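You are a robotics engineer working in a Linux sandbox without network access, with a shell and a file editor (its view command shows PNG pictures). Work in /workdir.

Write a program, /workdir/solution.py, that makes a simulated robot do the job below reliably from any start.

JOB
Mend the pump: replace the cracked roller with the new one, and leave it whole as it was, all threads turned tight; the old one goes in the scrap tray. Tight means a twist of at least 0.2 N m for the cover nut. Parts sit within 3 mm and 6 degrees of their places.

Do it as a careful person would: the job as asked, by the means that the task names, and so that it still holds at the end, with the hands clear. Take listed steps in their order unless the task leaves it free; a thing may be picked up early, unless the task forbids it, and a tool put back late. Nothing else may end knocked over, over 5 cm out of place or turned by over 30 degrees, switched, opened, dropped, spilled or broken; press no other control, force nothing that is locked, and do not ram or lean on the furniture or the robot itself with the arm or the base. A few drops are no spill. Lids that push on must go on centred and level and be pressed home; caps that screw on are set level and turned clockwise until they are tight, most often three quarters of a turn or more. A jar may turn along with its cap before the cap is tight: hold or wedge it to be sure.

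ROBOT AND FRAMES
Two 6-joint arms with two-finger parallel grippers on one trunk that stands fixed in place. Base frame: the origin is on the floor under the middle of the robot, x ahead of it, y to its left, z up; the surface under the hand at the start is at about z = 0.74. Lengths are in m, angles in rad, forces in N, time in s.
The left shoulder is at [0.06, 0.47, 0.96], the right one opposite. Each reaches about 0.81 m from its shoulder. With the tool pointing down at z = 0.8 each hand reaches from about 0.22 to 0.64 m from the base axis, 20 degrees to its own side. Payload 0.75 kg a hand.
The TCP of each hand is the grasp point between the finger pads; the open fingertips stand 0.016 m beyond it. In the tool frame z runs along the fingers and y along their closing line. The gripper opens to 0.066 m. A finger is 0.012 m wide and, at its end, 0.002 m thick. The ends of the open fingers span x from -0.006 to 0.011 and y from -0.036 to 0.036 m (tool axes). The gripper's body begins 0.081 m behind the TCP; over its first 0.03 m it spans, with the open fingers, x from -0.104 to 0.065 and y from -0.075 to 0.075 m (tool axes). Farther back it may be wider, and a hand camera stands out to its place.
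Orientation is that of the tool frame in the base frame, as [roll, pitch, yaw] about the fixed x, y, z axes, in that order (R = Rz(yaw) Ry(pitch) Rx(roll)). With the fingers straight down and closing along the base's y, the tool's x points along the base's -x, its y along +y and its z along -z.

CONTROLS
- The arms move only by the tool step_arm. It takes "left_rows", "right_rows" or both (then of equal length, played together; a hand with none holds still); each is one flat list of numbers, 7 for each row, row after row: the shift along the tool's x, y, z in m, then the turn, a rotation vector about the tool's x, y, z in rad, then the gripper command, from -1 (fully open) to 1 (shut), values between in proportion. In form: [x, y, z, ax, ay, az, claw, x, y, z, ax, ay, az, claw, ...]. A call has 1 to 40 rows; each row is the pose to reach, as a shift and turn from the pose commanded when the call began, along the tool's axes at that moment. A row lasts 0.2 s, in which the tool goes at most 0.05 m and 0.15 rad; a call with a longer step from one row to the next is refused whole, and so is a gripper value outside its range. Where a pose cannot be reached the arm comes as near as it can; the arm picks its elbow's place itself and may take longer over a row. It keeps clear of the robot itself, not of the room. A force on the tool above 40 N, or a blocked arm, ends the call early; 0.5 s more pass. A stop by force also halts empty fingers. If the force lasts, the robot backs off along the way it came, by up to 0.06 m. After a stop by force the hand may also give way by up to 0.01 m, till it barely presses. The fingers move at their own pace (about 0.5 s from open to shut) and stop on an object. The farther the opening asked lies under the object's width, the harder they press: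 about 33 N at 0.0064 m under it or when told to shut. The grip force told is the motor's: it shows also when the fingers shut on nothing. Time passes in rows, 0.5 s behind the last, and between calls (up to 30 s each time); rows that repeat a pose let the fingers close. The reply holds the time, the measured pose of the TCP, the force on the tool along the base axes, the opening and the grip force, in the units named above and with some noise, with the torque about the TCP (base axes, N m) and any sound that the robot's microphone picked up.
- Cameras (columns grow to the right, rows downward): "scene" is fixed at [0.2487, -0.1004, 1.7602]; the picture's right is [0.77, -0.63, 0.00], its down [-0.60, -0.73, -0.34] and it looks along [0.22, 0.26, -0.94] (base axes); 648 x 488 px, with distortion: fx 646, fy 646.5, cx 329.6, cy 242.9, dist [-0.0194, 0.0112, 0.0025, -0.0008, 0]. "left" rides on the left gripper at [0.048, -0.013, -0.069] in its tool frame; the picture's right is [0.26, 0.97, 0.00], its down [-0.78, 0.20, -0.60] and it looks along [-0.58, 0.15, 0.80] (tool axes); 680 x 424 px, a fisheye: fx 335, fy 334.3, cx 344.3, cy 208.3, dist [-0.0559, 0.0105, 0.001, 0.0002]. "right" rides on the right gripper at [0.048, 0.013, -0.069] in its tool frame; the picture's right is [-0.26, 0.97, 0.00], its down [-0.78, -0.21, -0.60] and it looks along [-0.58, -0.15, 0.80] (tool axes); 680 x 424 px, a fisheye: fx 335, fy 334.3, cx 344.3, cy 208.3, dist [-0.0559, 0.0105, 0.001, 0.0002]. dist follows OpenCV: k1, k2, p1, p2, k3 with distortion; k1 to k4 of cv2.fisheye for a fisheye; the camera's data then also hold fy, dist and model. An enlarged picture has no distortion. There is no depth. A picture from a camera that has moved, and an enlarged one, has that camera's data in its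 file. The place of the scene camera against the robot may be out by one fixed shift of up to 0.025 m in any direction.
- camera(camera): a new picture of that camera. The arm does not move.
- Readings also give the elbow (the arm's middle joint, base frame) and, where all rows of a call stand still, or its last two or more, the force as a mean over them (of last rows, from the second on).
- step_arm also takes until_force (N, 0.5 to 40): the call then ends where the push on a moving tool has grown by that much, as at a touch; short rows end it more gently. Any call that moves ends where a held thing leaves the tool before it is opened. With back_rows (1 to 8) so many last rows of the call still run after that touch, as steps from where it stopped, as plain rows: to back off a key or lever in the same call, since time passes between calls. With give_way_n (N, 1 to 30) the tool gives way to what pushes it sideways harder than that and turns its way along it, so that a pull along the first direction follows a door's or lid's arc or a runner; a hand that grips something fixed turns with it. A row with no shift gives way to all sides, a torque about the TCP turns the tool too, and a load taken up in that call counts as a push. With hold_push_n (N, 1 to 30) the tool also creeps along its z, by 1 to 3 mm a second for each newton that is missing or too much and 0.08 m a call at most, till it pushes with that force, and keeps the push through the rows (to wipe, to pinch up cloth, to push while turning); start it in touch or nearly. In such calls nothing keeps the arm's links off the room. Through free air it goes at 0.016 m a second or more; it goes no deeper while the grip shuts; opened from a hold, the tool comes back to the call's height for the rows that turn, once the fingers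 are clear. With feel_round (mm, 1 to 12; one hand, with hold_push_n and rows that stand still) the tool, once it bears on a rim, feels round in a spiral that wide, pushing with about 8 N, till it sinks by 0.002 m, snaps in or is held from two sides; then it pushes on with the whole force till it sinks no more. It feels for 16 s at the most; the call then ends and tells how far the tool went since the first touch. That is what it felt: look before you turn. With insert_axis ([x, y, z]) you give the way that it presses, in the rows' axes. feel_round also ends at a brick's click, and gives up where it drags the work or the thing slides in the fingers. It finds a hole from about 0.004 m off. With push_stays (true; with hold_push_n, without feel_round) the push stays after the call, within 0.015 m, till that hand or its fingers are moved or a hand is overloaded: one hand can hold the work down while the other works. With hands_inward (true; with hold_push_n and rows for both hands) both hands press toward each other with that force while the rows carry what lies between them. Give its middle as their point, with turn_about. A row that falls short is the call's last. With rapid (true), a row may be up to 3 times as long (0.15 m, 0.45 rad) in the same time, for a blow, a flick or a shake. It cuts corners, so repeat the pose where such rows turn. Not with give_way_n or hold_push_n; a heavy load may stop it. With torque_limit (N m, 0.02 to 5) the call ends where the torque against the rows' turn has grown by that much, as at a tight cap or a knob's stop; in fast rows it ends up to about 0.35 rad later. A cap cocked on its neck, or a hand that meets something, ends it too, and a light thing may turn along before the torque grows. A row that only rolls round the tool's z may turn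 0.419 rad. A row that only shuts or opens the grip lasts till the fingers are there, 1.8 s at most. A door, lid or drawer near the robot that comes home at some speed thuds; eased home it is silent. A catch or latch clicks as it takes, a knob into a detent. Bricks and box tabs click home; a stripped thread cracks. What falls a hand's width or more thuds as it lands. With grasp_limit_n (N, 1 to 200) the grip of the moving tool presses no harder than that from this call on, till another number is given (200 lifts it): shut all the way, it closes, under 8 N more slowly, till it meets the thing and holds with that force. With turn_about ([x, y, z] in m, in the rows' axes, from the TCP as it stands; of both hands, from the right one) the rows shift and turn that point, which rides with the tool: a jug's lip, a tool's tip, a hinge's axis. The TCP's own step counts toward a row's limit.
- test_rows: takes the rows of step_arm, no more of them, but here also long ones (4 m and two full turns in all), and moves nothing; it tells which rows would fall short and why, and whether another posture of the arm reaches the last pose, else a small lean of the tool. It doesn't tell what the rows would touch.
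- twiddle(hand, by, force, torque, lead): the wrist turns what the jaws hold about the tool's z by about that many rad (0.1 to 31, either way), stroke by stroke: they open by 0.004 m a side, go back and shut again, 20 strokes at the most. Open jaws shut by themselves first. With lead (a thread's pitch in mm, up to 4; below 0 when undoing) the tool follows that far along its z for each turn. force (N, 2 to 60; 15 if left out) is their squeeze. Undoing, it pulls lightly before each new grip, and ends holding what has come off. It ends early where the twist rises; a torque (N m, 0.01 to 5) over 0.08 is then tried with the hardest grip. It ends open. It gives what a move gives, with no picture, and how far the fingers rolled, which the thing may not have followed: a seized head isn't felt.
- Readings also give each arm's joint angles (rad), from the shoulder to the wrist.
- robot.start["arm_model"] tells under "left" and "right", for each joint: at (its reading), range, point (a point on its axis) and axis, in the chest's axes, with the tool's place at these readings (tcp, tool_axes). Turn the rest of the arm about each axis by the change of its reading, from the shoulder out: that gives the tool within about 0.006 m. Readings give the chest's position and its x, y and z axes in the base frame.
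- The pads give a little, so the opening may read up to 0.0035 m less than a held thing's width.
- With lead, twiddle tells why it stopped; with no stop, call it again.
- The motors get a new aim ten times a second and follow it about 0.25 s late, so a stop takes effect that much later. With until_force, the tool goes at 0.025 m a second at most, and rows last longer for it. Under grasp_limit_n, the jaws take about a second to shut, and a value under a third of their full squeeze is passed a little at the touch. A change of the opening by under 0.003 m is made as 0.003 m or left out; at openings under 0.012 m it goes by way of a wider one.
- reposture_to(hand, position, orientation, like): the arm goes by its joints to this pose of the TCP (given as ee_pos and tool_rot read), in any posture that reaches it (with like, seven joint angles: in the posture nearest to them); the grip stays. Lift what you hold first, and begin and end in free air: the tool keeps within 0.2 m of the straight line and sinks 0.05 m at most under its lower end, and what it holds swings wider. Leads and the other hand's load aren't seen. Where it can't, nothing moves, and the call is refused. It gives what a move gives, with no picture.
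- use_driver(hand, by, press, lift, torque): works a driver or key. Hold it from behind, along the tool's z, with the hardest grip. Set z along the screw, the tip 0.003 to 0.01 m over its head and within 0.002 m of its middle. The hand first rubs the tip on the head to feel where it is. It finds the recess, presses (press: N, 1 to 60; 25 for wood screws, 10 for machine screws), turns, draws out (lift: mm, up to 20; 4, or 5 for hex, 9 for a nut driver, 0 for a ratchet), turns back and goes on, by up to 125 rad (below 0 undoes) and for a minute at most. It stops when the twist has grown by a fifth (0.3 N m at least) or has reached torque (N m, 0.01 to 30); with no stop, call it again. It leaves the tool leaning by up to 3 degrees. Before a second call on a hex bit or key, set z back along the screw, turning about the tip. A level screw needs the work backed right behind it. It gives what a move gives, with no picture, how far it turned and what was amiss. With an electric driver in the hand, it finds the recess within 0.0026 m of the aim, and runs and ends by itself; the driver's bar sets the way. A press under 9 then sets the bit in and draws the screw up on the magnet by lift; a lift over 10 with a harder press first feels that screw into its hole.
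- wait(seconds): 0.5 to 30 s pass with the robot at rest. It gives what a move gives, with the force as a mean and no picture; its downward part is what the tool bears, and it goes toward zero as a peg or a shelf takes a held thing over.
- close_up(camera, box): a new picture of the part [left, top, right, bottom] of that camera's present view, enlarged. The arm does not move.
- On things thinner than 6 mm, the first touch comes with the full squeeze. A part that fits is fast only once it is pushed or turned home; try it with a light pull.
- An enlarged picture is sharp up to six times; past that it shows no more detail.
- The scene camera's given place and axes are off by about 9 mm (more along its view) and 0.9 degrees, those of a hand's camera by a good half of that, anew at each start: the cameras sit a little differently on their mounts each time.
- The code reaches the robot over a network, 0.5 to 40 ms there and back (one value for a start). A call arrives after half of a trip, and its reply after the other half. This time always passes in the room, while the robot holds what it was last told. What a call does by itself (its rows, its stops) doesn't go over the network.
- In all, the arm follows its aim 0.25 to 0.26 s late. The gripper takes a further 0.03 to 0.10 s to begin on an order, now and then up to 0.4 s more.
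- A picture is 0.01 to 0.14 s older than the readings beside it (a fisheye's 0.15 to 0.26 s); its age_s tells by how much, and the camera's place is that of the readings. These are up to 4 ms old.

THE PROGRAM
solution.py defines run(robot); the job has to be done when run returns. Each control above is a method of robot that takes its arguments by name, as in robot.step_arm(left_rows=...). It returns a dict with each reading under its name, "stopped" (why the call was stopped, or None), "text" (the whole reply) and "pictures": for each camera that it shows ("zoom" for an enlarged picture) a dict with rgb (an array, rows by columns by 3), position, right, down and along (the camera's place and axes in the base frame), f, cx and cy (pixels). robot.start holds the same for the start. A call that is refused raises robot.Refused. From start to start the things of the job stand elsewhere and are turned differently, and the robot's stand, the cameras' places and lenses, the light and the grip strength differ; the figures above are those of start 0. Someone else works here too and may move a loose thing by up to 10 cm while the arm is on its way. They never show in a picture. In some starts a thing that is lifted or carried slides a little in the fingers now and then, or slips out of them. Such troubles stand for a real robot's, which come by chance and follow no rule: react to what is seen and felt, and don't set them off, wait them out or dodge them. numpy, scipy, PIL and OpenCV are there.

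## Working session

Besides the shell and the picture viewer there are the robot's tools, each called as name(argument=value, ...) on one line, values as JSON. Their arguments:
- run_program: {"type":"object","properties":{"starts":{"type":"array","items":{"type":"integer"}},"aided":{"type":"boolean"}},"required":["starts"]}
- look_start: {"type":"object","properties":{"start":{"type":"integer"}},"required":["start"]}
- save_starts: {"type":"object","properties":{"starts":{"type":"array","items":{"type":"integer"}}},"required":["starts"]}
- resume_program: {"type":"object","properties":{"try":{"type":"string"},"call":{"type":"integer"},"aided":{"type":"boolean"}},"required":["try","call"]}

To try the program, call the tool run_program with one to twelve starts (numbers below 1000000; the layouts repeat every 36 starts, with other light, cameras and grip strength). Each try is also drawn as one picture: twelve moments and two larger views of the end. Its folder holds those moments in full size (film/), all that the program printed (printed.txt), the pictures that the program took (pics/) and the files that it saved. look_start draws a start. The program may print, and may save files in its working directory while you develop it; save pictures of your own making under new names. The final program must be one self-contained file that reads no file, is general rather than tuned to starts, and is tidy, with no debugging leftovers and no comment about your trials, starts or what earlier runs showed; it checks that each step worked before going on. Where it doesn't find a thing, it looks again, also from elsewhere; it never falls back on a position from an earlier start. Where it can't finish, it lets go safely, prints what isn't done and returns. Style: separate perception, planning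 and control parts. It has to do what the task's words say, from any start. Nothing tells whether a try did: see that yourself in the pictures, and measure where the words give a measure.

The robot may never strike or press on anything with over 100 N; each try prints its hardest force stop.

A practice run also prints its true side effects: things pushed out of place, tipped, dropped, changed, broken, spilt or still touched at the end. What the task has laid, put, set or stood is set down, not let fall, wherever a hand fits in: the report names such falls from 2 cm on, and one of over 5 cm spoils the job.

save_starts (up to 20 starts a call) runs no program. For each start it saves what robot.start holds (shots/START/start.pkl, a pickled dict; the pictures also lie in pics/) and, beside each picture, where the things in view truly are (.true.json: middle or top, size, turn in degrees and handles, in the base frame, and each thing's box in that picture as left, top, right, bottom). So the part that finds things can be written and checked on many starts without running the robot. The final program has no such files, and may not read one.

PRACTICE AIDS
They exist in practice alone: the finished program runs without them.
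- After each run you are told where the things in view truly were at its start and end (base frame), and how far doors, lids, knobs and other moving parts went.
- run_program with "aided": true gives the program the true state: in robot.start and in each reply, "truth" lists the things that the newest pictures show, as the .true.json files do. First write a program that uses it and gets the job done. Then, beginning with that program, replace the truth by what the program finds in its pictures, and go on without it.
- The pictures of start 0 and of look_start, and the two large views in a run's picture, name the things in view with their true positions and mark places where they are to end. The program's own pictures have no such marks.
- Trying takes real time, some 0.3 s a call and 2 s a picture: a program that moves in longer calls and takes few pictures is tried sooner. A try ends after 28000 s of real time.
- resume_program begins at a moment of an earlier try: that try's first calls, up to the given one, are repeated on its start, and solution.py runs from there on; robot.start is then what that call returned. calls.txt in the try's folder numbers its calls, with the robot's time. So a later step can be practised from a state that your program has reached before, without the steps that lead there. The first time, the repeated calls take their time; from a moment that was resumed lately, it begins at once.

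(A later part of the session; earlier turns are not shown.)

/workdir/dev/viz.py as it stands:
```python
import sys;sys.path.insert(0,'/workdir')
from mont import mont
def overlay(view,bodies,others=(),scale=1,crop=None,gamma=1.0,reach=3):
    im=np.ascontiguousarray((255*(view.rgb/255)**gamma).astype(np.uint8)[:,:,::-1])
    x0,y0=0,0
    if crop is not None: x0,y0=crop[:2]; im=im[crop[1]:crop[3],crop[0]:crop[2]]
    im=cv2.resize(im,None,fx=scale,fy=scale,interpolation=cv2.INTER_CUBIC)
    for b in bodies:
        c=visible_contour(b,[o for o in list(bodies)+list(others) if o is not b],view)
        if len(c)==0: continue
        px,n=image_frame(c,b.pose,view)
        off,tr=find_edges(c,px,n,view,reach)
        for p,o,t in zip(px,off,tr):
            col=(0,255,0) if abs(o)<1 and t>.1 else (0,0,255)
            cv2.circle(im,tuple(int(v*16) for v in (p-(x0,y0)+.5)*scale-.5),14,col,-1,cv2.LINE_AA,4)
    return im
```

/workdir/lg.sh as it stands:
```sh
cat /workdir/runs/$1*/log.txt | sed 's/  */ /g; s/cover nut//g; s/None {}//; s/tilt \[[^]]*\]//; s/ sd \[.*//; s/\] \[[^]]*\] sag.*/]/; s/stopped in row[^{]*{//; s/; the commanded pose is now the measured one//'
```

```bash
cd /workdir; cat src/c_fit.py src/c_search.py src/d_calib.py
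```

```text
# ============================================================================ perception: pictures and contours

class View:
    """One picture with its lens and the pose of its camera (x right, y down, z ahead)."""

    def __init__(self, picture, pose=None):
        self.rgb = np.asarray(picture["rgb"], np.float32)
        self.smooth = cv2.GaussianBlur(self.rgb, (0, 0), 0.8)
        self.pose = pose or camera_pose(picture)
        self.focal = np.array([picture["f"], picture.get("fy", picture["f"])], float)
        self.centre = np.array([picture["cx"], picture["cy"]], float) - PIXEL_MIDDLE
        self.model, self.dist = picture.get("model"), np.asarray(picture.get("dist", np.zeros(5)), float)
        self.size = np.array(self.rgb.shape[1::-1])

    def project(self, points):
        """Pixels of points; far outside the picture for those that the lens cannot see."""
        local = (np.asarray(points, float) - self.pose.p) @ self.pose.R
        xy = local[..., :2] / np.maximum(local[..., 2:], 1e-6)
        r = np.maximum(np.linalg.norm(xy, axis=-1, keepdims=True), 1e-9)
        if self.model == "fisheye":
            theta = np.arctan(r)
            xy = xy / r * theta * np.polyval([*self.dist[3::-1], 1], theta ** 2)
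            xy = np.where(theta > FISHEYE_RIM, 1e3, xy)
        elif self.model:
            k1, k2, p1, p2 = self.dist[:4]
            x, y = xy[..., :1], xy[..., 1:]
            skew = np.concatenate([2 * p1 * x * y + p2 * (r ** 2 + 2 * x ** 2),
                                   2 * p2 * x * y + p1 * (r ** 2 + 2 * y ** 2)], axis=-1)
            xy = np.where(r > 1.2, 1e3, xy * (1 + k1 * r ** 2 + k2 * r ** 4) + skew)
        return xy * self.focal + self.centre

    def inside(self, pixels, margin=2):
        return np.all((pixels >= margin) & (pixels <= self.size - 1 - margin), axis=-1)

    def colours(self, pixels):
        """Colours at a 2-D array of pixels."""
        grid = np.clip(pixels, -10, 5000).astype(np.float32)
        return cv2.remap(self.smooth, grid[..., 0], grid[..., 1], cv2.INTER_LINEAR, borderMode=cv2.BORDER_REPLICATE)


PIXEL_MIDDLE = 0.5
FISHEYE_RIM = 58 * DEG


def camera_pose(picture):
    axes = np.column_stack([picture["right"], picture["down"], picture["along"]])
    return Pose(picture["position"], rot(rotvec(axes)))


def cast(bodies, eye, rays, skip=None):
    """Distance to the first solid along each ray, and its material.

    skip is (body, numbers): for each ray, the one solid of that body that it passes through.
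    """
    depth, material = np.full(len(rays), np.inf), np.zeros(len(rays), int)
    for body in bodies:
        start, local = body.pose.inverse()(eye) / MM, rays @ body.pose.R
        for number, solid in enumerate(body.solids):
            if solid.colour == "glass":
                continue
            t = solid.hit(start, local) * MM
            nearer = t < depth
            if skip is not None and body is skip[0]:
                nearer &= skip[1] != number
            depth[nearer], material[nearer] = t[nearer], MATERIALS.index(solid.colour)
    return depth, material


@dataclass
class Contour:
    """Visible contour points of a body (in its frame) and the step in colour expected across each."""
    points: np.ndarray
    normals: np.ndarray
    step: np.ndarray
    weight: np.ndarray
    solid: np.ndarray

    def __getitem__(self, chosen):
        return Contour(*(values[chosen] for values in vars(self).values()))

    def __len__(self):
        return len(self.points)


def visible_contour(body, others, view):
    eye = view.pose.p
    local_eye = body.pose.inverse()(eye) / MM
    pieces = [(k, s, *s.edges(local_eye)) for k, s in enumerate(body.solids) if s.weight]
    points, normals, in_bore = (np.concatenate([piece[i] for piece in pieces]) for i in (2, 3, 4))
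    number, own, weight, shade = np.vstack([
        np.tile([k, MATERIALS.index(s.colour), s.weight, getattr(s, "shade", 0)], (len(p), 1))
        for k, s, p, _, _ in pieces]).T
    number, own, points = number.astype(int), own.astype(int), points * MM
    probes = body.pose(points + 0.4 * MM * normals) - eye
    depth, behind = cast([body, *others], eye, unit(probes), (body, np.where(in_bore, -1, number)))
    step = np.where(shade[:, None], shade[:, None] * PALETTE[MATERIALS.index("white")], PALETTE[own] - PALETTE[behind])
    strength = np.linalg.norm(step, axis=1)
    on_board = (behind == 0) & (PALETTE[own].sum(axis=1) > 250)
    step[on_board] -= 0.7 * step[on_board].mean(axis=1, keepdims=True)
    keep = (depth > np.linalg.norm(probes, axis=1) - 1.5 * MM) & (strength > 55)
    keep &= ((behind != MATERIALS.index("unknown")) | (shade != 0)) & view.inside(view.project(body.pose(points)), 4)
    return Contour(points, normals, unit(step), weight, number)[keep]


def image_frame(contour, pose, view):
    """Pixels of the contour points and their outward normals in the picture."""
    points = pose(contour.points)
    along = np.cross(contour.normals @ pose.R.T, unit(points - view.pose.p))
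    pixels = view.project(points)
    tangent = unit(view.project(points + 1e-5 * along) - pixels)
    normal = np.column_stack([tangent[:, 1], -tangent[:, 0]])
    outward = view.project(pose(contour.points + 1e-5 * contour.normals)) - pixels
    return pixels, normal * np.sign(np.sum(normal * outward, axis=1))[:, None]


def edge_responses(contour, pixels, normals, view, reach):
    """For each point, how well the picture steps as expected, from reach pixels inside to reach outside."""
    offsets = np.arange(-reach - 1, reach + 1.01, 0.5)
    spots = pixels[:, None] + offsets[:, None] * normals[:, None]
    tangents = (normals[:, ::-1] * (1, -1))[:, None]
    colours = sum(view.colours(spots + side * tangents) for side in (-1.2, 0, 1.2)) / 3
    profile = np.einsum("nkc,nc->nk", colours, contour.step)
    slope = (profile[:, :-2] - profile[:, 2:]) * view.inside(spots[:, 1:-1], 1)
    return offsets[1:-1], slope / (colours.mean(axis=(1, 2))[:, None] + 25)


def find_edges(contour, pixels, normals, view, reach):
    """Offsets in pixels to the best edge near each point, and how far each can be trusted (0 to 1)."""
    offsets, response = edge_responses(contour, pixels, normals, view, reach)
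    middle = response[:, 1:-1]
    peaks = (middle >= response[:, :-2]) & (middle > response[:, 2:]) & (middle > 0)
    score = np.where(peaks, np.sqrt(np.maximum(middle, 0)) * np.exp(-0.5 * (offsets[1:-1] / reach) ** 2), 0)
    rows, best = np.arange(len(pixels)), score.argmax(axis=1) + 1
    before, peak, after = (response[rows, best + i] for i in (-1, 0, 1))
    fine = 0.25 * (before - after) / np.minimum(before - 2 * peak + after, -1e-9)
    trust = np.clip((peak - 0.012) / 0.05, 0, 1) * (score.max(axis=1) > 0)
    return offsets[best] + np.clip(fine, -0.25, 0.25), trust


@dataclass
class Fit:
    """A fitted pose, the share of the contour that was found, and the uncertainty (shift, turn)."""
    pose: Pose
    share: float
    count: int
    change: np.ndarray
    covariance: np.ndarray
    found: dict


def fit_body(body, others, views, doubt, pivot=None, reaches=(8, 5, 3, 2, 2)):
    """Move a body till its contour lies on the edges in the views.

    doubt is the covariance of its given pose at the pivot; reaches are the search ranges of the
    rounds, in pixels of a hand camera's plain picture.
    """
    pivot = body.pose.p if pivot is None else np.asarray(pivot, float)
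    stiffness = np.linalg.inv(doubt)
    change, result = np.zeros(6), Fit(body.pose, 0.0, 0, np.zeros(6), doubt, {})
    for reach in reaches:
        moved = Body(body.solids, nudged(body.pose, change, pivot))
        rows = []
        for view in views:
            contour = visible_contour(moved, others, view)
            if len(contour) < 5:
                continue
            scale = max(1.0, view.focal[0] / 335) ** (1.0 if reach > 3 else 0.5)
            pixels, normals = image_frame(contour, moved.pose, view)
            offsets, trust = find_edges(contour, pixels, normals, view, math.ceil(reach * scale))
            slopes = [np.sum((view.project(nudged(body.pose, change + d, pivot)(contour.points)) - pixels) * normals, 1)
                      for d in np.eye(6) * 1e-5]
            slopes = np.column_stack(slopes) / 1e-5
            trust = trust * (np.abs(slopes).max(axis=1) < 1e6)
            rows.append(np.column_stack([slopes / scale, offsets / scale, trust, contour.weight, contour.solid]))
        if not rows:
            return result
        rows = np.vstack(rows)
        slopes, (offsets, trust, weight, solid) = rows[:, :6], rows[:, 6:].T
        step, noise = np.zeros(6), EDGE_NOISE * max(1.0, reach / 4)
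        for width in np.geomspace(reach, max(0.5, reach / 6), 8):
            w = trust * weight / (1 + ((offsets - slopes @ step) / width) ** 2) ** 2 / noise ** 2
            information = slopes.T @ (slopes * w[:, None]) + stiffness
            step = np.linalg.solve(information, slopes.T @ (w * offsets) - stiffness @ change)
        change = change + step
        good = (np.abs(offsets - slopes @ step) < 1.0) & (trust > 0.1)
        found = {int(k): (int(good[solid == k].sum()), int((solid == k).sum())) for k in np.unique(solid)}
        result = Fit(nudged(body.pose, change, pivot), float(good.mean()), int(good.sum()), change,
                     np.linalg.inv(information), found)
    return result


EDGE_NOISE = 1.0


# ============================================================================ perception: searching the bench by colour

CELL = 3 * MM
GRID = np.stack(np.meshgrid(np.arange(0.12, 0.78, CELL), np.arange(-0.36, 0.66, CELL), indexing="ij"), axis=-1)
BOARD_COLOUR = np.array([85.0, 115.0, 145.0])


def tints(view):
    """How much each pixel belongs to each class of colour, with the blue board as the white balance."""
    rgb = view.smooth + 3
    bluish = (rgb[..., 2] - rgb[..., 0] > 0.11 * rgb.sum(axis=2)) & (rgb.sum(axis=2) > 150)
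    if bluish.sum() > 2000:
        rgb = rgb * (BOARD_COLOUR / np.percentile(rgb[bluish], 60, axis=0)).astype(np.float32)
    light = rgb.sum(axis=2) / BOARD_COLOUR.sum()
    r, g, b = np.moveaxis(rgb / rgb.sum(axis=2, keepdims=True), 2, 0)
    board = ramp(b - r, 0.09, 0.12) * ramp(light, 0.25, 0.35)
    grey = ramp(np.abs(b - r), 0.14, 0.09)
    return {"board": board,
            "light": grey * ramp(light, 0.72, 0.95),
            "dark": ramp(light, 0.8, 0.62) * (1 - board) * ramp(r - b, 0.2, 0.1),
            "red": ramp(r - g, 0.17, 0.24),
            "brown": ramp(r - b, 0.1, 0.17) * ramp(r - g, 0.24, 0.17) * ramp(r - g, 0.02, 0.05),
            "yellow": ramp(g - b, 0.14, 0.2) * ramp(r - g, -0.02, 0.02)}


def open_pixels(view, hiders):
    """The part of a picture that the lens shows and that none of these bodies hides."""
    columns, rows = np.meshgrid(np.arange(view.size[0]), np.arange(view.size[1]))
    seen = np.hypot(columns - view.centre[0], rows - view.centre[1]) < 0.92 * view.focal[0] * FISHEYE_RIM
    hidden = np.zeros(seen.shape, np.uint8)
    for body in hiders:
        for solid in body.solids:
            if isinstance(solid, (Prism, Hull)):
                pixels = view.project(body.pose(solid.skin() * MM))
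                pixels = pixels[np.abs(pixels).max(axis=1) < 2000].astype(np.int32)
                if len(pixels):
                    cv2.fillConvexPoly(hidden, cv2.convexHull(pixels), 1)
    return seen & (cv2.dilate(hidden, np.ones((5, 5), np.uint8)) == 0)


class Chart:
    """The tints of one view laid out on the bench's grid: 1 for yes, -1 for no, 0 where hidden."""

    def __init__(self, view, level, hiders):
        self.view, self.level, self.pixels = view, level, {}
        seen = open_pixels(view, hiders)
        self.votes = {name: ((2 * tint - 1) * seen).astype(np.float32) for name, tint in tints(view).items()}

    def layer(self, tint, height):
        if height not in self.pixels:
            points = np.dstack([GRID, np.full(GRID.shape[:2], self.level + height * MM)])
            self.pixels[height] = np.clip(self.view.project(points), -10, 5000).astype(np.float32)
        return cv2.remap(self.votes[tint], self.pixels[height], None, cv2.INTER_LINEAR)

    def vote(self, tint, points):
        pixels = np.clip(self.view.project(points), -10, 5000).astype(np.float32)
        return float(cv2.remap(self.votes[tint], pixels[None], None, cv2.INTER_LINEAR).mean())

    def match(self, kind, bonus=0.0, count=1):
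        """The best places for a thing of this kind, as (score, pose); bonus is added to the map of scores."""
        layers = [np.max([probe.sign * self.layer(probe.tint, z) for z in probe.heights], axis=0)
                  for probe in kind.probes]
        yaws = np.arange(0, math.pi, CELL * 2 / (kind.radius * MM)) if kind.symmetry == math.pi else [0.0]
        scores = np.zeros((len(yaws), *GRID.shape[:2]), np.float32)
        for score, yaw in zip(scores, yaws):
            for probe, layer in zip(kind.probes, layers):
                cells = np.round(probe.points @ rot_z(yaw)[:2, :2].T * MM / CELL).astype(int)
                half = np.abs(cells).max()
                padded = np.pad(layer, half)
                for i, j in cells + half:
                    score += padded[i:i + layer.shape[0], j:j + layer.shape[1]] / (len(cells) * len(layers))
        best, found = scores.max(axis=0), []
        ranking = cv2.GaussianBlur(best, (0, 0), 0.8) + bonus
        for _ in range(count):
            i, j = np.unravel_index(ranking.argmax(), ranking.shape)
            found.append((float(best[i, j]), Pose([*GRID[i, j], self.level], rot_z(yaws[scores[:, i, j].argmax()]))))
            ranking = ranking - 9 * (np.linalg.norm(GRID - GRID[i, j], axis=2) < 20 * MM)
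        return found


# ============================================================================ perception: where the hands truly are

class Calibration:
    """A Kalman filter over the errors of both arms and cameras and the place of the pump.

    For each arm: six joint offsets, the sag of three joints and six errors of the camera's mount.
    """
    ARM = {"left": slice(0, 15), "right": slice(15, 30)}
    PUMP = slice(30, 36)
    FINGERTIP = np.array([0.0, 0.0, 10 * MM])
    LOCAL_DOUBT = spread(0.5 * MM, 0.12 * DEG)

    def __init__(self, chains):
        self.chains, self.mounts, self.pump_guess = chains, {}, Pose()
        arm = np.diag(np.array([1.5 * DEG] * 6 + [0.02] * 3 + [0.3 * MM] * 3 + [0.4 * DEG] * 3) ** 2)
        self.state, self.doubt = np.zeros(36), np.zeros((36, 36))
        for part in self.ARM.values():
            self.doubt[part, part] = arm

    def joint_errors(self, side, q, state=None):
        values = (self.state if state is None else state)[self.ARM[side]]
        lever = self.chains[side].forward(q)[1][2]
        errors = values[:6].copy()
        errors[[1, 2, 4]] += values[6:9] * (lever[[1, 2, 4]] - np.sign(lever[[1, 2, 4]]) * (0.45, 0.3, 0))
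        return errors

    def tool(self, side, q, state=None):
        return self.chains[side].forward(q + self.joint_errors(side, q, state))[0]

    def camera(self, side, q, state=None):
        values = (self.state if state is None else state)[self.ARM[side]]
        return self.tool(side, q, state) @ nudged(self.mounts[side], values[9:], self.FINGERTIP)

    def pump(self, state=None):
        return nudged(self.pump_guess, (self.state if state is None else state)[self.PUMP], self.pump_guess.p)

    def place_pump(self, pose, shift, turn):
        """Forget where the pump stood; it is now thought to stand near this pose."""
        self.pump_guess = pose
        self.state[self.PUMP], self.doubt[self.PUMP], self.doubt[:, self.PUMP] = 0, 0, 0
        self.doubt[self.PUMP, self.PUMP] = spread(np.array([shift, shift, 3 * MM]), np.array([1e-3, 1e-3, turn]))

    def expectation(self, side, q, pivot):
        """How the pump's seeming pose depends on the state, and the doubt about that pose."""
        camera, pump = self.camera(side, q), self.pump()
        local = pump.inverse()(pivot)
        slopes = np.zeros((6, 36))
        for k in np.r_[self.ARM[side], self.PUMP]:
            state = self.state + 1e-5 * (np.arange(36) == k)
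            seeming = camera @ self.camera(side, q, state).inverse() @ self.pump(state)
            slopes[:, k] = np.concatenate([seeming(local) - pivot, rotvec(seeming.R @ pump.R.T)]) / 1e-5
        return slopes, slopes @ self.doubt @ slopes.T + self.LOCAL_DOUBT

    def learn(self, slopes, expected, fit):
        gain = self.doubt @ slopes.T @ np.linalg.inv(expected)
        self.state = self.state + gain @ fit.change
        self.doubt = self.doubt - gain @ (expected - fit.covariance) @ gain.T


def fit_mount(views, opening):
    """Where the camera truly sits on the gripper, from the fingertips in its views (posed in the tool frame)."""
    fingers = Body(finger_ridges(opening))
    eye = views[0].pose
    tries = [fit_body(Body(fingers.solids, Pose(shift)), [], views, spread(5 * MM, 0.4 * DEG), eye.p,
                      (14, 10, 6, 4, 2, 2))
             for shift in [np.zeros(3)] + [eye.R @ d * 4.5 * MM for d in np.vstack([np.eye(3)[:2], -np.eye(3)[:2]])]]
    best = max(tries, key=lambda fit: fit.count)
    return best.pose.inverse() @ eye, best
```

```bash
cd /workdir; cat src/g_arm.py; cat dev/lib.py; cat build.py; cat dev/x_base.py
```

```text
# ============================================================================ control: one arm

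FULL_OPENING = 0.066
SHUT = 0.0
ROLL = np.eye(6)[5]


class Arm:
    """Moves one hand to true poses, making up for the sag and the friction of its joints."""
    FRICTION = np.array([2.0, 10.5, 3.2, 1.0, 0.7, 1.2]) * 1e-3
    CAUTION = np.array([20.0, 20.0, 30.0, 10.0, 15.0, 40.0]) * 1e-3

    def __init__(self, robot, side, calibration):
        self.robot, self.side, self.calibration = robot, side, calibration
        self.chain = calibration.chains[side]
        self.sag, self.ways = np.zeros(6), np.zeros(6)
        self.grip, self.stopped = FULL_OPENING, None
        self.read(robot.start)
        self.aim = self.q.copy()

    def read(self, reply):
        def value(name):
            return np.array(reply[f"{self.side}_{name}"], float)

        self.reply = reply
        self.read_pose = Pose(value("ee_pos"), Rotation.from_euler("xyz", value("tool_rot")).as_matrix())
        self.q = self.chain.inverse(self.read_pose, value("joint angles")[self.chain.used])
        self.opening, self.squeeze = float(value("gripper_width")), float(value("gripper_force"))
        self.force, self.torque = value("ft_force"), value("ft_torque")

    @property
    def pose(self):
        return self.calibration.tool(self.side, self.q)

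    def joints_for(self, pose, near=None):
        """The joint readings at which the tool truly has this pose."""
        near = self.q if near is None else near
        true = self.chain.inverse(pose, near + self.calibration.joint_errors(self.side, near))
        return true - self.calibration.joint_errors(self.side, true)

    def send(self, aims, grips=None, **options):
        """Play joint aims as rows. After an early stop the aim is where the arm rests."""
        origin = self.chain.forward(self.aim)[0].inverse()
        grips = [self.grip] * len(aims) if grips is None else grips
        rows = []
        for aim, grip in zip(aims, grips):
            step = origin @ self.chain.forward(aim)[0]
            rows += [*step.p, *rotvec(step.R), np.clip(1 - 2 * grip / FULL_OPENING, -1, 1)]
        reply = self.robot.step_arm(**{f"{self.side}_rows": [round(float(x), 6) for x in rows]}, **options)
        self.read(reply)
        self.stopped = reply["stopped"] or ("out of reach" if "out of reach" in reply["text"] else None)
        self.aim, self.grip = (self.q if self.stopped else aims[-1]).copy(), grips[-1]
        return not self.stopped

    def line(self, target, step):
        """Joint readings along a straight line to the target, eased in and out.

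        The wrist rolls the way that stays inside its range.
        """
        start, q = self.pose, self.q
        tilt = rotvec(swing(start.axis, target.axis))
        tilted = Pose(target.p, rot(tilt) @ start.R)
        roll = wrap(self.joints_for(target)[5]) - self.joints_for(tilted)[5]
        count = max(1, math.ceil(max(norm(target.p - start.p) / step, math.hypot(norm(tilt), roll) / 0.13)))
        weights = np.ones(count) if count < 3 else np.concatenate([[0.5], np.ones(count - 1), [0.5]])
        path = []
        for part in np.cumsum(weights) / weights.sum():
            q = self.joints_for(Pose(start.p + part * (target.p - start.p), rot(part * tilt) @ start.R), q)
            path.append(q + part * roll * ROLL)
        return path

    def against_friction(self, path):
        """Aims that lead each joint by its friction the way that it has to go."""
        turning_point, aims = self.q, []
        for q in path:
            ahead = (q - turning_point) * self.ways > 0
            going = ahead | (np.abs(q - turning_point) > 0.7e-3)
            self.ways = np.where(going, np.sign(q - turning_point), self.ways)
            turning_point = np.where(going, q, turning_point)
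            aims.append(q + self.sag + self.ways * self.FRICTION)
        return aims

    def follow(self, path, rest=1, free=True, **options):
        """Go along a path; in free air, learn the sag from where the joints come to rest."""
        aims = self.against_friction(path)
        aims = aims + aims[-1:] * rest
        for first in range(0, len(aims), 40):
            if not self.send(aims[first:first + 40], **options):
                return False
        if free and rest:
            self.sag = np.clip(self.aim - self.q - self.ways * self.FRICTION, -0.05, 0.05)
        return True

    def move(self, target, step=0.03, rest=2, **options):
        return self.follow(self.line(target, step), rest, **options)

    def settle(self, target, within=0.6 * MM, height=1.5 * MM, tries=6):
        """Go to a pose and correct till the readings agree with it."""
        change = difference(target, self.pose)
        if (norm(change[:3]) > 5 * MM or norm(change[3:]) > 2 * DEG) and not self.move(target, 0.02):
            return False
        scale = 1 / np.array([within, within, height, 0.8 * DEG, 0.8 * DEG, 0.8 * DEG])
        for left in range(tries, -1, -1):
            miss = difference(target, self.pose) * scale
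            if max(norm(miss[:2]), abs(miss[2]), norm(miss[3:])) < 1:
                return True
            slopes = self.chain.forward(self.q)[1] * scale[:, None]
            change = np.linalg.solve(slopes.T @ slopes + np.diag(self.CAUTION ** -2), slopes.T @ miss)
            if not left or not self.follow([self.q + 0.85 * change]):
                return False

    def set_grip(self, opening, rows=1, **options):
        return self.send([self.aim] * rows, [opening] * rows, **options)
import glob,pickle,sys
for _f in sorted(glob.glob('/workdir/src/*.py'))+['/workdir/dev/viz.py']:
    exec(compile(open(_f).read(),_f,'exec'))
np.set_printoptions(precision=2,suppress=True,linewidth=200)
def toolpose(r,name='left'): return Pose(r[name+'_ee_pos'],Rotation.from_euler('xyz',r[name+'_tool_rot']).as_matrix())
exec(open('/workdir/dev/ba.py').read())
def recs(run):
    import glob
    R=pickle.load(open(glob.glob('/workdir/runs/%s*/rec.pkl'%run)[0],'rb'))
    for r in R:
        r['view']=View(r['pic'],Pose(*r['cam']));r['T']=Pose(*r['tool']);r['P']=Pose(*r['pump']);r['F']=Body(finger_hulls(r['w']),r['T'])
    return R
def circles(r,P,C,crop=None,scale=1):
    v=r['view'];im=cv2.resize(np.ascontiguousarray(v.rgb.astype(np.uint8)[:,:,::-1]),None,fx=scale,fy=scale,interpolation=cv2.INTER_CUBIC);a=np.linspace(0,2*np.pi,25)
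    for x,y,z,rad in C:
        for p in v.project(P(np.column_stack([x+rad*np.cos(a),y+rad*np.sin(a),z+0*a])*MM)): cv2.circle(im,tuple(int(k*16) for k in (p+.5)*scale-.5),16,(0,255,0),-1,cv2.LINE_AA,4)
    if crop is not None:
        c=(v.project(P(np.array(crop[:3])*MM))*scale).astype(int);h=crop[3]*scale;im=cv2.copyMakeBorder(im,h,h,h,h,0)[c[1]:c[1]+2*h,c[0]:c[0]+2*h]
    return im
import glob,sys
src=''.join(open(f).read() for f in sorted(glob.glob('/workdir/src/*.py')))
for f in sys.argv[1:]: src+='\n\n'+open(f).read()
open('/workdir/solution.py','w').write(src)
compile(src,'solution.py','exec')
import pickle,time,traceback
np.set_printoptions(precision=2,suppress=True,linewidth=200)
LOGF=None;REC=[]
def log(*a):
    global LOGF
    LOGF=LOGF or open('log.txt','w')
    print(*a,file=LOGF,flush=True)
class X:
    def __init__(s,robot):
        s.robot=robot;st=robot.start
        M=st.get('arm_model') or pickle.load(open('/workdir/shots/0/start.pkl','rb'))['arm_model']
        chest=Pose([0,0,.96])
        s.cal=Calibration({k:Chain(M[k],chest) for k in('left','right')})
        s.L,s.R=[Arm(robot,k,s.cal) for k in('left','right')]
        s.truth=st.get('truth');s.on=set(['nut1','nut-1','cap','plate','cover'])
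    def tr(s,name): return [t for t in s.truth if t['name']==name]
    def shot(s,arm,box=None,tag=''):
        r=s.robot.camera(camera=arm.side) if box is None else s.robot.close_up(camera=arm.side,box=[int(b) for b in box])
        p=r['pictures'][arm.side if box is None else 'zoom'];s.truth=r.get('truth',s.truth)
        pose=s.cal.camera(arm.side,arm.q) if arm.side in s.cal.mounts else arm.read_pose.inverse()@camera_pose(p)
        REC.append(dict(tag=tag,pic=p,cam=(pose.p,pose.R),tool=(arm.pose.p,arm.pose.R),pump=(s.cal.pump().p,s.cal.pump().R),w=arm.opening,on=set(s.on),truth=s.truth,q=arm.q))
        return View(p,pose)
    def zoom(s,arm,pt,half,tag=''):
        v=View(s.robot.start['pictures'][arm.side] if arm.side in s.robot.start['pictures'] else pickle.load(open('/workdir/shots/0/start.pkl','rb'))['pictures'][arm.side],s.cal.camera(arm.side,arm.q))
        u=np.clip(v.project(pt),half,v.size-half)
        return s.shot(arm,[u[0]-half,u[1]-half,u[0]+half,u[1]+half],tag)
    def mount(s,arm):
        v=s.shot(arm,[180,40,510,370],'mount');m,f=fit_mount([v],arm.opening);s.cal.mounts[arm.side]=m
        log('mount',(m.p-v.pose.p)*1000,rotvec(m.R@v.pose.R.T)/DEG,f.share,f.count)
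    def solids(s):
        S=list(DRIVE)
        for k in (1,-1):
            if 'nut%d'%k in s.on: S+=[x.moved(k*82,0,100) for x in NUT]
        for n,sh,z in(('cap',CAP,133),('plate',PLATE,112),('cover',COVER,95)):
            if n in s.on: S+=[x.moved(0,0,z) for x in sh]
        return S
    def look(s,arm,reaches=(8,5,3,2,2),tag='look',extra=()):
        v=s.shot(arm,None,tag);pump=s.cal.pump();pivot=pump((0,0,.1))
        H,S=s.cal.expectation(arm.side,arm.q,pivot)
        f=fit_body(Body(s.solids(),pump),[Body(finger_hulls(arm.opening),arm.pose),*extra],[v],S,pivot,reaches)
        log('look %.2f %d'%(f.share,f.count),'change',f.change[:3]*1000,f.change[3:]/DEG,'sd',np.sqrt(np.diag(f.covariance))*[1e3,1e3,1e3,57,57,57])
        REC[-1]['fit']=(f.pose.p,f.pose.R)
        before=arm.pose
        if f.share>.5: s.cal.learn(H,S,f)
        return arm.pose@before.inverse()@f.pose
    def go(s,arm,T,**k):
        t=arm.reply['time_s'];ok=arm.settle(T,**k);d=difference(arm.pose,T)
        log('  settle',ok,'%.1fs'%(arm.reply['time_s']-t),d[:3]*1000,d[3:]/DEG,'sag',(arm.sag*1000).round(1),arm.reply['stopped'])
    def say(s,arm,what):
        P=s.cal.pump().inverse()@arm.pose;r=arm.reply
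        ex={k:v for k,v in r.items() if not k.startswith(('left_','right_','chest','left joints','right joints')) and k not in('text','pictures','truth','time_s','stopped')}
        log('%s t=%.1f'%(what,r['time_s']),'p',P.p*1000,'tilt',P.axis[:2]/DEG,'yaw %.1f'%(wrap(P.yaw-math.pi)/DEG),'w %.1f sq %.1f'%(arm.opening*1000,arm.squeeze),'F',arm.force,arm.torque,r['stopped'],ex)
    def begin(s):
        t=s.tr('pump drive')[0];s.cal.place_pump(Pose(t['centre'][:2]+[.75],rot_z(t['yaw']*DEG)),5*MM,2*DEG)
        s.R.move(Pose((.3,-.35,1.08),FINGERS_DOWN),rest=0)
        s.L.move(s.at(s.cal.pump(),0,-70,300,90),rest=4);s.mount(s.L)
        s.look(s.L,(30,20,12,8,5,3,2,2))
        s.L.move(s.at(s.cal.pump(),0,-40,230,90),rest=4);s.look(s.L,(12,8,5,3,2,2))
    def at(s,P,x,y,z,yaw): return P@Pose(np.array([x,y,z])*MM,rot_z(yaw*DEG)@FINGERS_DOWN)
def run(robot):
    try: experiment(X(robot))
    except Exception: log(traceback.format_exc())
    pickle.dump(REC,open('rec.pkl','wb'))
def save_state(x,name):
    pickle.dump(dict(state=x.cal.state,doubt=x.cal.doubt,guess=(x.cal.pump_guess.p,x.cal.pump_guess.R),mounts={k:(m.p,m.R) for k,m in x.cal.mounts.items()},arms=[(a.aim,a.grip,a.sag,a.ways) for a in (x.L,x.R)],on=x.on,mem=getattr(x,'mem',{})),open(name+'.pkl','wb'))
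    log("STATE",name,"t",x.L.reply["time_s"])
def load_state(x,path):
    d=pickle.load(open('/workdir/runs/'+path+'.pkl','rb'));x.cal.state,x.cal.doubt,x.cal.pump_guess=d['state'],d['doubt'],Pose(*d['guess']);x.cal.mounts={k:Pose(*m) for k,m in d['mounts'].items()};x.on=d['on'];x.mem=d['mem']
    for a,v in zip((x.L,x.R),d['arms']):
        a.aim,a.grip=v[:2]
        if len(v)>3: a.sag,a.ways=v[2:]
def roll(L,a,n=None,base=None):
    base=L.aim if base is None else base
    n=n or int(math.ceil(abs(a)/.4));return [base+ROLL*a*(i+1)/n for i in range(n)]
def tp(x,name,near=None):
    t=x.L.reply.get('truth') or x.truth;p=[a for a in t if a['name']=='pump drive']
    if p: x.tpump=Pose(p[0]['centre'][:2]+[.75],rot_z(p[0]['yaw']*DEG))
    return ['%s %s y%d t%d'%(name,(x.tpump.inverse()(a['centre'])*1000).round(0),a['yaw'],a['tilt']) for a in t if a['name']==name]
def doubt_pump(x,s=.7*MM,t=.5*DEG):
    x.cal.doubt[x.cal.PUMP,x.cal.PUMP]+=spread(np.array([s,s,0]),np.array([0,0,t]))
def down(x,T,step=.003,tag='down'):
    x.L.move(T,step,free=False);x.say(x.L,tag)
def undo(x,k):
    L=x.L;y0=0 if k<0 else 180
    P=x.cal.pump();L.set_grip(.036);L.move(x.at(P,82*k,0,215,y0));x.go(L,x.at(P,82*k,0,165,y0),within=.002);doubt_pump(x);P=x.look(L)
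    x.on.discard('nut%d'%k)
    for i in range(10):
        x.go(L,x.at(P,82*k,0,122.5+i*.5,y0-30))
        L.ways=np.zeros(6);base=L.q+L.sag
        a=roll(L,60*DEG,base=base);b=roll(L,-60*DEG,base=a[-1])
        A=[base]+a+[a[-1]]*2+b+[b[-1]];G=[.020]*5+[.031]*5
        L.send(A*4,G*4);x.say(L,'turn');log(tp(x,'cover nut'))
    doubt_pump(x);P=x.look(L)
def take(x,T,opening,grip,lift,name):
    L=x.L;L.set_grip(opening);x.go(L,T.shifted(UP*.03),within=.001);x.go(L,T);L.set_grip(grip,3);x.say(L,'grip');G=L.pose
    for h in lift: down(x,G.shifted(UP*h*MM),tag='lift');log(tp(x,name))
    return G
def park(x,xy,z,yaw,opening,name):
    L=x.L;T=Pose([*xy,x.cal.pump().p[2]+z*MM],rot_z(yaw*DEG)@FINGERS_DOWN)
    h=max(L.pose.p[2],.96);L.move(Pose([*L.pose.p[:2],h],L.pose.R),rest=0);L.move(Pose([*xy,h],T.R),rest=0);x.go(L,T.shifted(UP*.02),within=.002)
    x.zoom(L,L.pose((0,0,.02)),130,'inhand '+name)
    for d in (2,-1,-3): down(x,T.shifted(UP*d*MM))
    L.set_grip(opening,2);log(tp(x,name));L.move(T.shifted(UP*.05),.01);x.shot(L,None,'parked '+name);L.move(Pose([*xy,.96],T.R),rest=0)
```

```bash
cd /workdir; cat dev/x10.py dev/x11.py dev/x8.py dev/x9.py dev/t11.py dev/viz.py lay.py; sh lg.sh 022 | head -120
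```

```text
def experiment(x):
    load_state(x,'010_start0/held');L=x.L
    x.on.discard('nut-1');doubt_pump(x)
    P=x.cal.pump();x.go(L,x.at(P,-82,0,160,0));P=x.look(L)
    take(x,x.at(P,-82,0,128,0),.034,.018,[20],'cover nut');park(x,(.52,.42),14,0,.036,'cover nut')
    undo(x,1);P=x.cal.pump()
    take(x,x.at(P,82,0,128,180),.034,.018,[4,20],'cover nut');park(x,(.56,.37),14,0,.036,'cover nut')
    save_state(x,'nuts')
    L.move(x.at(P,0,0,230,0));doubt_pump(x);P=x.look(L);x.zoom(L,P((0,0,.12)),150,'cover')
    take(x,x.at(P,0,0,177,0),.03,0,[4,10,20,70],'pump cover');x.on.discard('cover');x.shot(L,None,'cover held')
    park(x,(.36,.365),82,0,.03,'pump cover');save_state(x,'cover')
    for yaw,(dx,dy) in ((90,(0,0)),(0,(0,0)),(180,(0,0)),(135,(-30,30))):
        L.move(x.at(P,dx,dy,200,yaw),rest=4);doubt_pump(x);P=x.look(L,tag='open');x.zoom(L,P((0,0,.11)),110,'open')
    save_state(x,'open')
def experiment(x):
    load_state(x,'021_start0/open');L=x.L
    P=x.cal.pump();L.move(x.at(P,0,0,200,90));P=x.look(L)
    take(x,x.at(P,0,0,151,90),.034,0,[3,6,8,10,12,14,16,19,22,26,40],'shaft cap');x.on.discard('cap')
    if L.opening<.02: return
    x.shot(L,None,'cap held');x.zoom(L,L.pose((0,0,.02)),110,'cap held')
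    park(x,(.50,.32),18,0,.036,'shaft cap');save_state(x,'cap')
    L.move(x.at(P,0,0,190,90),rest=4);doubt_pump(x);P=x.look(L,tag='nocap');x.zoom(L,P((0,0,.12)),110,'nocap')
    take(x,x.at(P,0,0,135,90),.032,0,[5,10,15,25,50],'roller plate');x.on.discard('plate')
    x.shot(L,None,'plate held')
    park(x,(.50,.16+.09),23,0,.032,'roller plate');save_state(x,'plate')
    for yaw,(dx,dy) in ((0,(0,0)),(180,(0,0)),(90,(0,-10))):
        L.move(x.at(P,dx,dy,185,yaw),rest=4);doubt_pump(x);P=x.look(L,tag='rollers');x.zoom(L,P((0,0,.1)),110,'rollers')
    take(x,x.at(P,0,-25,116,90),.032,0,[5,10,20,30,45],'cracked roller')
    x.shot(L,None,'roller held');x.zoom(L,L.pose((0,0,.02)),110,'roller held')
    park(x,(.58,.30),34,0,.032,'cracked roller');save_state(x,'roller')
    for yaw,(dx,dy) in ((20,(0,0)),(160,(0,0)),(90,(0,-10))):
        L.move(x.at(P,dx,dy,185,yaw),rest=4);doubt_pump(x);P=x.look(L,tag='pin');x.zoom(L,P((0,-.01,.1)),110,'pin')
    save_state(x,'pin')
def experiment(x):
    load_state(x,'010_start0/held');L=x.L
    x.on.discard('nut-1');doubt_pump(x)
    P=x.cal.pump();x.go(L,x.at(P,-82,0,160,0));P=x.look(L)
    x.go(L,x.at(P,-82,0,126,0));L.set_grip(.020,3);x.say(L,'grip');log(tp(x,'cover nut'))
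    L.move(x.at(P,-82,0,150,0),.005,free=False);x.say(L,'up');P=x.look(L);log(tp(x,'cover nut'))
    x.zoom(L,L.pose((0,0,.02)),110,'inhand')
    x.go(L,x.at(P,-60,25,185,0));x.look(L);x.zoom(L,P((-.082,0,.105)),50,'stud')
    x.go(L,x.at(P,-82,0,150,0));P=x.look(L);x.go(L,x.at(P,-82,0,138,0));save_state(x,'above')
    for z in (132,129,127,125,123):
        L.move(x.at(P,-82,0,z,0),.002,free=False);x.say(L,'down');log(tp(x,'cover nut')[:2])
    L.set_grip(.031,2);x.say(L,'open');x.go(L,x.at(P,-82,0,124,30));log(tp(x,'cover nut'))
    for i in range(16):
        a=roll(L,-60*DEG);b=roll(L,60*DEG,base=a[-1])
        A=[L.aim]+a+[a[-1]]*2+b+[b[-1]];G=[.022]*5+[.031]*5
        L.send(A*2+A[:5],G*2+G[:5]);x.say(L,'turn');log(tp(x,'cover nut')[0:2])
        L.send(A[5:],G[5:])
        if i==9: save_state(x,'nearly')
def experiment(x):
    load_state(x,'019_start0/nearly');L=x.L
    doubt_pump(x);P=x.look(L)
    x.go(L,x.at(P,-82,0,123,30))
    for i in range(14):
        L.set_grip(0,2);x.say(L,'grip')
        ok=L.send(roll(L,-60*DEG,6),torque_limit=.15);x.say(L,'turn');log(tp(x,'cover nut')[0:1])
        if not ok: break
        b=roll(L,60*DEG);L.send([L.aim]*2+b,[.031]*5)
        x.go(L,x.at(P,-82,0,123,30))
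    log(L.reply['text'])
    save_state(x,'seat')
    for i in range(12):
        L.send(roll(L,-1.5*DEG,1)*3);x.say(L,'t lead %.1f'%((L.aim-L.q)[5]/DEG));log(tp(x,'cover nut')[0:1],tp(x,'pump drive'))
        if abs(L.torque[2])>.8: break
exec(open('/workdir/dev/lib.py').read())
from lay import truth
import time
ims=[]
for s in range(36):
    st=pickle.load(open(f'/workdir/shots/{s}/start.pkl','rb'));v=View(st['pictures']['left']);T=toolpose(st);g=truth(s)
    tv=View(st['pictures']['left'],T.inverse()@v.pose);m,f=fit_mount([tv],.066);v.pose=T@m
    F=Body(finger_hulls(.066),T);t0=time.time()
    c=Chart(v,.75,[F]);(sc,P),(sc2,_)=c.match(DRIVE,count=2);t1=time.time()
    t=g('pump drive')[0]
    S=DRIVE.solids+[x.moved(k*82,0,100) for k in (1,-1) for x in NUT.solids]+[x.moved(0,0,95) for x in COVER.solids]+[x.moved(0,0,133) for x in CAP.solids]+[replace(x,weight=0).moved(0,0,112) for x in PLATE.solids]
    fit=fit_body(Body(S,P),[F],[v],spread(.01,np.array([2,2,5])*DEG),P((0,0,.1)),(16,12,8,5,3,2,2))
    c=Chart(v,fit.pose.p[2],[F,Body(S,fit.pose)])
    (r1,Rp),(r2,_)=c.match(ROLLER,count=2);(y1,Yp),(y2,_)=c.match(TRAY,count=2)
    sp=np.array([t for t in g('roller') if t['centre'][2]<0.8][0]['centre'][:2]);tr=g('scrap')
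    print(s,'m%.2f pump %.2f/%.2f e%d y%d fit %.2f %d'%(f.share,sc,sc2,norm(P.p[:2]-t['centre'][:2])*1000,wrap(P.yaw-t['yaw']*DEG,np.pi)/DEG,fit.share,fit.count),'roller %.2f/%.2f e%d'%(r1,r2,norm(Rp.p[:2]-sp)*1000),'tray %.2f e%d'%(y1,norm(Yp.p[:2]-tr[0]['top'][:2])*1000 if tr else -1),'%.1fs'%(t1-t0))
    if s in(9,12,28,24):
        seen=open_pixels(v,[F]);t=tints(v)
        ims.append((np.dstack([t['board'],t['light'],np.maximum(t['dark']*.6,t['yellow'])])*255*(.4+.6*seen[...,None])).astype(np.uint8))
mont(ims,2)
import sys;sys.path.insert(0,'/workdir')
from mont import mont
def overlay(view,bodies,others=(),scale=1,crop=None,gamma=1.0,reach=3):
    im=np.ascontiguousarray((255*(view.rgb/255)**gamma).astype(np.uint8)[:,:,::-1])
    x0,y0=0,0
    if crop is not None: x0,y0=crop[:2]; im=im[crop[1]:crop[3],crop[0]:crop[2]]
    im=cv2.resize(im,None,fx=scale,fy=scale,interpolation=cv2.INTER_CUBIC)
    for b in bodies:
        c=visible_contour(b,[o for o in list(bodies)+list(others) if o is not b],view)
        if len(c)==0: continue
        px,n=image_frame(c,b.pose,view)
        off,tr=find_edges(c,px,n,view,reach)
        for p,o,t in zip(px,off,tr):
            col=(0,255,0) if abs(o)<1 and t>.1 else (0,0,255)
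            cv2.circle(im,tuple(int(v*16) for v in (p-(x0,y0)+.5)*scale-.5),14,col,-1,cv2.LINE_AA,4)
    return im
import json,pickle,numpy as np
def truth(s):
    T={}
    for c in ['scene','left','right']:
        for t in json.load(open(f'/workdir/shots/{s%36}/pics/000_{c}.true.json'))['things']:
            k=(t['name'],tuple(t.get('centre',t.get('top',[]))))
            T[k]=t
    return lambda n:[t for k,t in T.items() if k[0]==n]
if __name__=='__main__':
  L=np.array([.06,.47]);R=np.array([.06,-.47])
  for s in range(36):
    g=truth(s)
    p=g('pump drive')[0]; c=np.array(p['centre'][:2]); y=np.radians(p['yaw']); u=np.array([np.cos(y),np.sin(y)])
    sp=[t for t in g('roller') if t['centre'][2]<0.8][0]['centre'][:2]
    tr=g('scrap')
    f=lambda q:'%3d/%3d'%(np.linalg.norm(q-L)*1000,np.linalg.norm(q-R)*1000)
    print(s,'c',f(c),'nutR',f(c+.082*u),'nutL',f(c-.082*u),'sp',f(np.array(sp)),'tray',f(np.array(tr[0]['top'][:2])) if tr else None, tr[0]['top'][:2] if tr else '')
look 0.95 444 change [-0. 0.08 0.23] [0.04 0.01 0.11]
 settle True 2.1s [ 0.05 0.17 -0.26]
 settle True 1.3s [0.29 0.06 0.84]
grip t=592.9 p [ 0.22 0.21 151.66]  yaw 90.1 w 23.0 sq 33.0 F [-0.5 -0.6 3.8] [ 0.05 0.04 -0.03] 
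lift t=594.3 p [ -0.05 0.4 154.72]  yaw 90.2 w 23.0 sq 32.7 F [-0.6 -0.6 -2.1] [-0.01 0.02 0. ] None {'heard': 'pop'}
['shaft cap [ 0. 0. 145.] y-95 t0']
lift t=595.4 p [ -0.06 0.5 155.02]  yaw 90.2 w 23.0 sq 33.2 F [ 0.6 0.1 -2. ] [-0.11 -0.01 0.01] 
['shaft cap [ 0. 0. 145.] y-95 t0']
lift t=596.7 p [ 0. -0.2 156.71]  yaw 90.2 w 23.0 sq 32.8 F [-0.7 0.2 -2.4] [-0.11 -0.01 0.05] 
['shaft cap [ 0. 0. 147.] y-95 t0']
lift t=598.1 p [ 0.06 0.11 158.39]  yaw 90.3 w 23.0 sq 32.9 F [-0.3 -0.3 -2.4] [-0.15 -0.07 0. ] 
['shaft cap [ 0. 0. 148.] y-95 t0']
lift t=599.4 p [ -0.23 -0.01 158.79]  yaw 90.3 w 23.0 sq 33.1 F [ 1.9 -1.7 -1.8] [-0.11 -0.07 0.01] 
['shaft cap [ 0. 0. 149.] y-95 t0']
lift t=601.1 p [ 0.12 -0.58 160.98]  yaw 90.0 w 23.0 sq 33.4 F [ 0.8 -1.1 -1.9] [ 0.02 -0.02 -0.01] 
['shaft cap [ 0. 0. 151.] y-96 t1']
lift t=602.9 p [ -0.09 -0.6 162.08]  yaw 90.0 w 23.0 sq 32.7 F [ 2. -1.4 -3.1] [-0.06 -0.01 -0.01] 
['shaft cap [ 0. 0. 152.] y-96 t1']
lift t=604.6 p [ -0.54 -1.14 164.18]  yaw 90.1 w 23.0 sq 32.9 F [ 0.6 -0.6 -3.3] [-0.08 -0.01 -0.02] 
['shaft cap [ -1. -1. 154.] y-96 t1']
lift t=606.5 p [ 0.13 0.23 170.96]  yaw 90.1 w 23.0 sq 33.4 F [ 4.2 -3.8 -0.7] [ 0.09 0.05 -0.01] 
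['shaft cap [ 1. 0. 161.] y-96 t0']
lift t=608.3 p [ 0.03 -1.08 172.7 ]  yaw 90.2 w 23.0 sq 33.6 F [-0.7 -0.8 -2.6] [-0.03 -0.08 -0.01] 
['shaft cap [ 0. -1. 163.] y-95 t1']
lift t=610.8 p [ -0.18 -0.3 187.05]  yaw 90.2 w 23.0 sq 33.3 F [ 2.6 -1.2 -1.1] [-0.01 0.08 0.02] 
['shaft cap [ 0. 0. 177.] y-95 t1']
 settle True 3.9s [ 0.43 -0.39 -0.44]
down t=620.3 p [-214.52 73.71 20.26]  yaw 95.6 w 23.0 sq 33.3 F [1.3 0.9 1.3] [ 0.02 0.1 -0.03] 
down t=621.6 p [-214.49 73.5 17.23]  yaw 95.6 w 23.0 sq 33.0 F [-2. 0. 0.6] [0. 0.09 0.04] 
down t=622.7 p [-214.42 74. 17.04]  yaw 95.6 w 23.0 sq 32.9 F [-5.9 1.9 8.2] [0.06 0.03 0.03] 
['shaft cap [-213. 76. 8.] y-90 t0']
STATE cap t 629.2
look 0.95 346 change [ 0.17 -0.14 0.18] [-0.04 0.02 -0.01]
 settle True 2.2s [ 0.65 -0.08 0.47]
 settle True 1.4s [-0.34 -0.44 0.58]
grip t=638.7 p [ 0.39 -0.23 135.24]  yaw 89.8 w 21.1 sq 33.0 F [-1.3 0.7 4.2] [-0.01 -0.09 0.04] 
lift t=640.0 p [ -0.01 -0.56 136.6 ]  yaw 89.9 w 21.1 sq 33.2 F [ 0.3 -0.2 -2.5] [-0.14 -0.06 0.02] 
['roller plate [ 0. 0. 124.] y-95 t0']
lift t=641.8 p [ -0.29 -0.78 138.2 ]  yaw 89.7 w 21.1 sq 33.7 F [ 1.7 -2.7 -3.2] [-0.1 -0.06 0.01] 
['roller plate [ 0. 0. 126.] y-95 t0']
lift t=643.9 p [ -0.2 -0.96 143.09]  yaw 89.8 w 21.1 sq 33.5 F [ 1.5 -2.8 -2.7] [-0.06 -0.15 -0.03] 
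['roller plate [ 0. 0. 131.] y-95 t0']
lift t=646.2 p [ 0.02 -0.83 152.34]  yaw 89.8 w 21.1 sq 33.3 F [ 1.8 -1.7 -4. ] [-0.15 -0.05 0.01] 
['roller plate [ 0. 0. 140.] y-95 t1']
lift t=649.6 p [ -1.42 -0.82 178.09]  yaw 90.3 w 21.1 sq 32.8 F [ 0.6 -0.9 -2.4] [-0.07 -0.04 0.01] 
['roller plate [ -1. -0. 166.] y-95 t1']
 settle True 2.9s [-1.6 -0.44 -0.26]
down t=657.8 p [-145.33 81.73 24.12]  yaw 95.9 w 21.1 sq 33.3 F [0.5 0.1 1.3] [0.01 0.08 0.02] 
down t=658.9 p [-145.35 82.02 22.63]  yaw 95.9 w 21.1 sq 32.5 F [-0.5 0.9 5.1] [0.08 0.22 0.04] 
down t=660.1 p [-145.35 82.52 22.27]  yaw 96.3 w 21.1 sq 32.5 F [-3. 1. 8.4] [0.17 0.21 0.07] 
['roller plate [-145. 85. 10.] y-88 t0']
STATE plate t 666.6
look 0.96 284 change [0.16 0.35 0.04] [-0.01 -0.03 -0.09]
look 0.89 259 change [-0.03 -0.38 0.13] [-0.03 0.02 0.01]
look 0.94 376 change [-0.01 0.11 0.05] [-0.04 -0.03 0.17]
 settle True 2.7s [-0.9 -0.03 0.05]
 settle True 2.4s [-0.13 0.31 -0.73]
grip t=688.9 p [ -0.01 -25.36 115.1 ]  yaw 89.9 w 20.9 sq 32.8 F [-0.3 -1.5 2.1] [-0.03 -0.02 -0.01] 
lift t=690.2 p [ 0.06 -25.14 117.1 ]  yaw 89.9 w 20.9 sq 32.5 F [ 1.6 -2.8 -2.8] [-0.14 -0.08 0. ] 
['cracked roller [ 0. -25. 99.] y-94 t0']
lift t=692.0 p [ 0.07 -25.42 120.5 ]  yaw 89.8 w 20.9 sq 33.3 F [ 1.1 -2.4 -3.8] [-0.1 -0.11 0.06] 
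['cracked roller [ 0. -25. 103.] y-94 t0']
lift t=694.1 p [ 0.19 -25.07 131.02]  yaw 89.8 w 20.9 sq 33.1 F [ 1.6 -3.5 -3.8] [-0.16 -0.09 0.01] 
['cracked roller [ 0. -25. 113.] y-94 t0']
lift t=696.2 p [ 0.17 -25.23 140.75]  yaw 89.7 w 20.9 sq 33.4 F [ 1.4 -2.9 -3.8] [-0.16 -0.07 -0.01] 
['cracked roller [ 0. -25. 123.] y-94 t0']
lift t=698.8 p [ -1.01 -26.19 155.47]  yaw 89.7 w 20.9 sq 32.2 F [-0.8 -1. -2.2] [-0.09 -0.06 -0.02] 
['cracked roller [ -2. -26. 137.] y-94 t1']
 settle True 2.8s [0.37 0.91 0.22]
down t=707.9 p [-202.28 155.34 35.85]  yaw 95.7 w 20.9 sq 32.5 F [ 1.1 0. -0.2] [-0.03 0.13 -0.01] 
down t=709.2 p [-201.83 156.48 34.41]  yaw 96.0 w 20.9 sq 32.8 F [0.4 0.7 0. ] [0. 0.1 0. ] 
down t=710.5 p [-202.42 156.33 32.5 ]  yaw 96.0 w 20.9 sq 33.1 F [0.4 0.5 0.9] [0.01 0.12 0. ] 
['cracked roller [-201. 158. 15.] y-88 t0']
STATE roller t 715.9
look 0.95 284 change [-0.09 0.22 -0.01] [-0.02 -0.05 -0.16]
look 0.93 267 change [-0.1 -0.39 -0.05] [-0.03 0.01 -0.01]
look 0.94 377 change [-0.23 0.29 -0.04] [-0.01 -0.01 0.01]
STATE pin t 728.8
```

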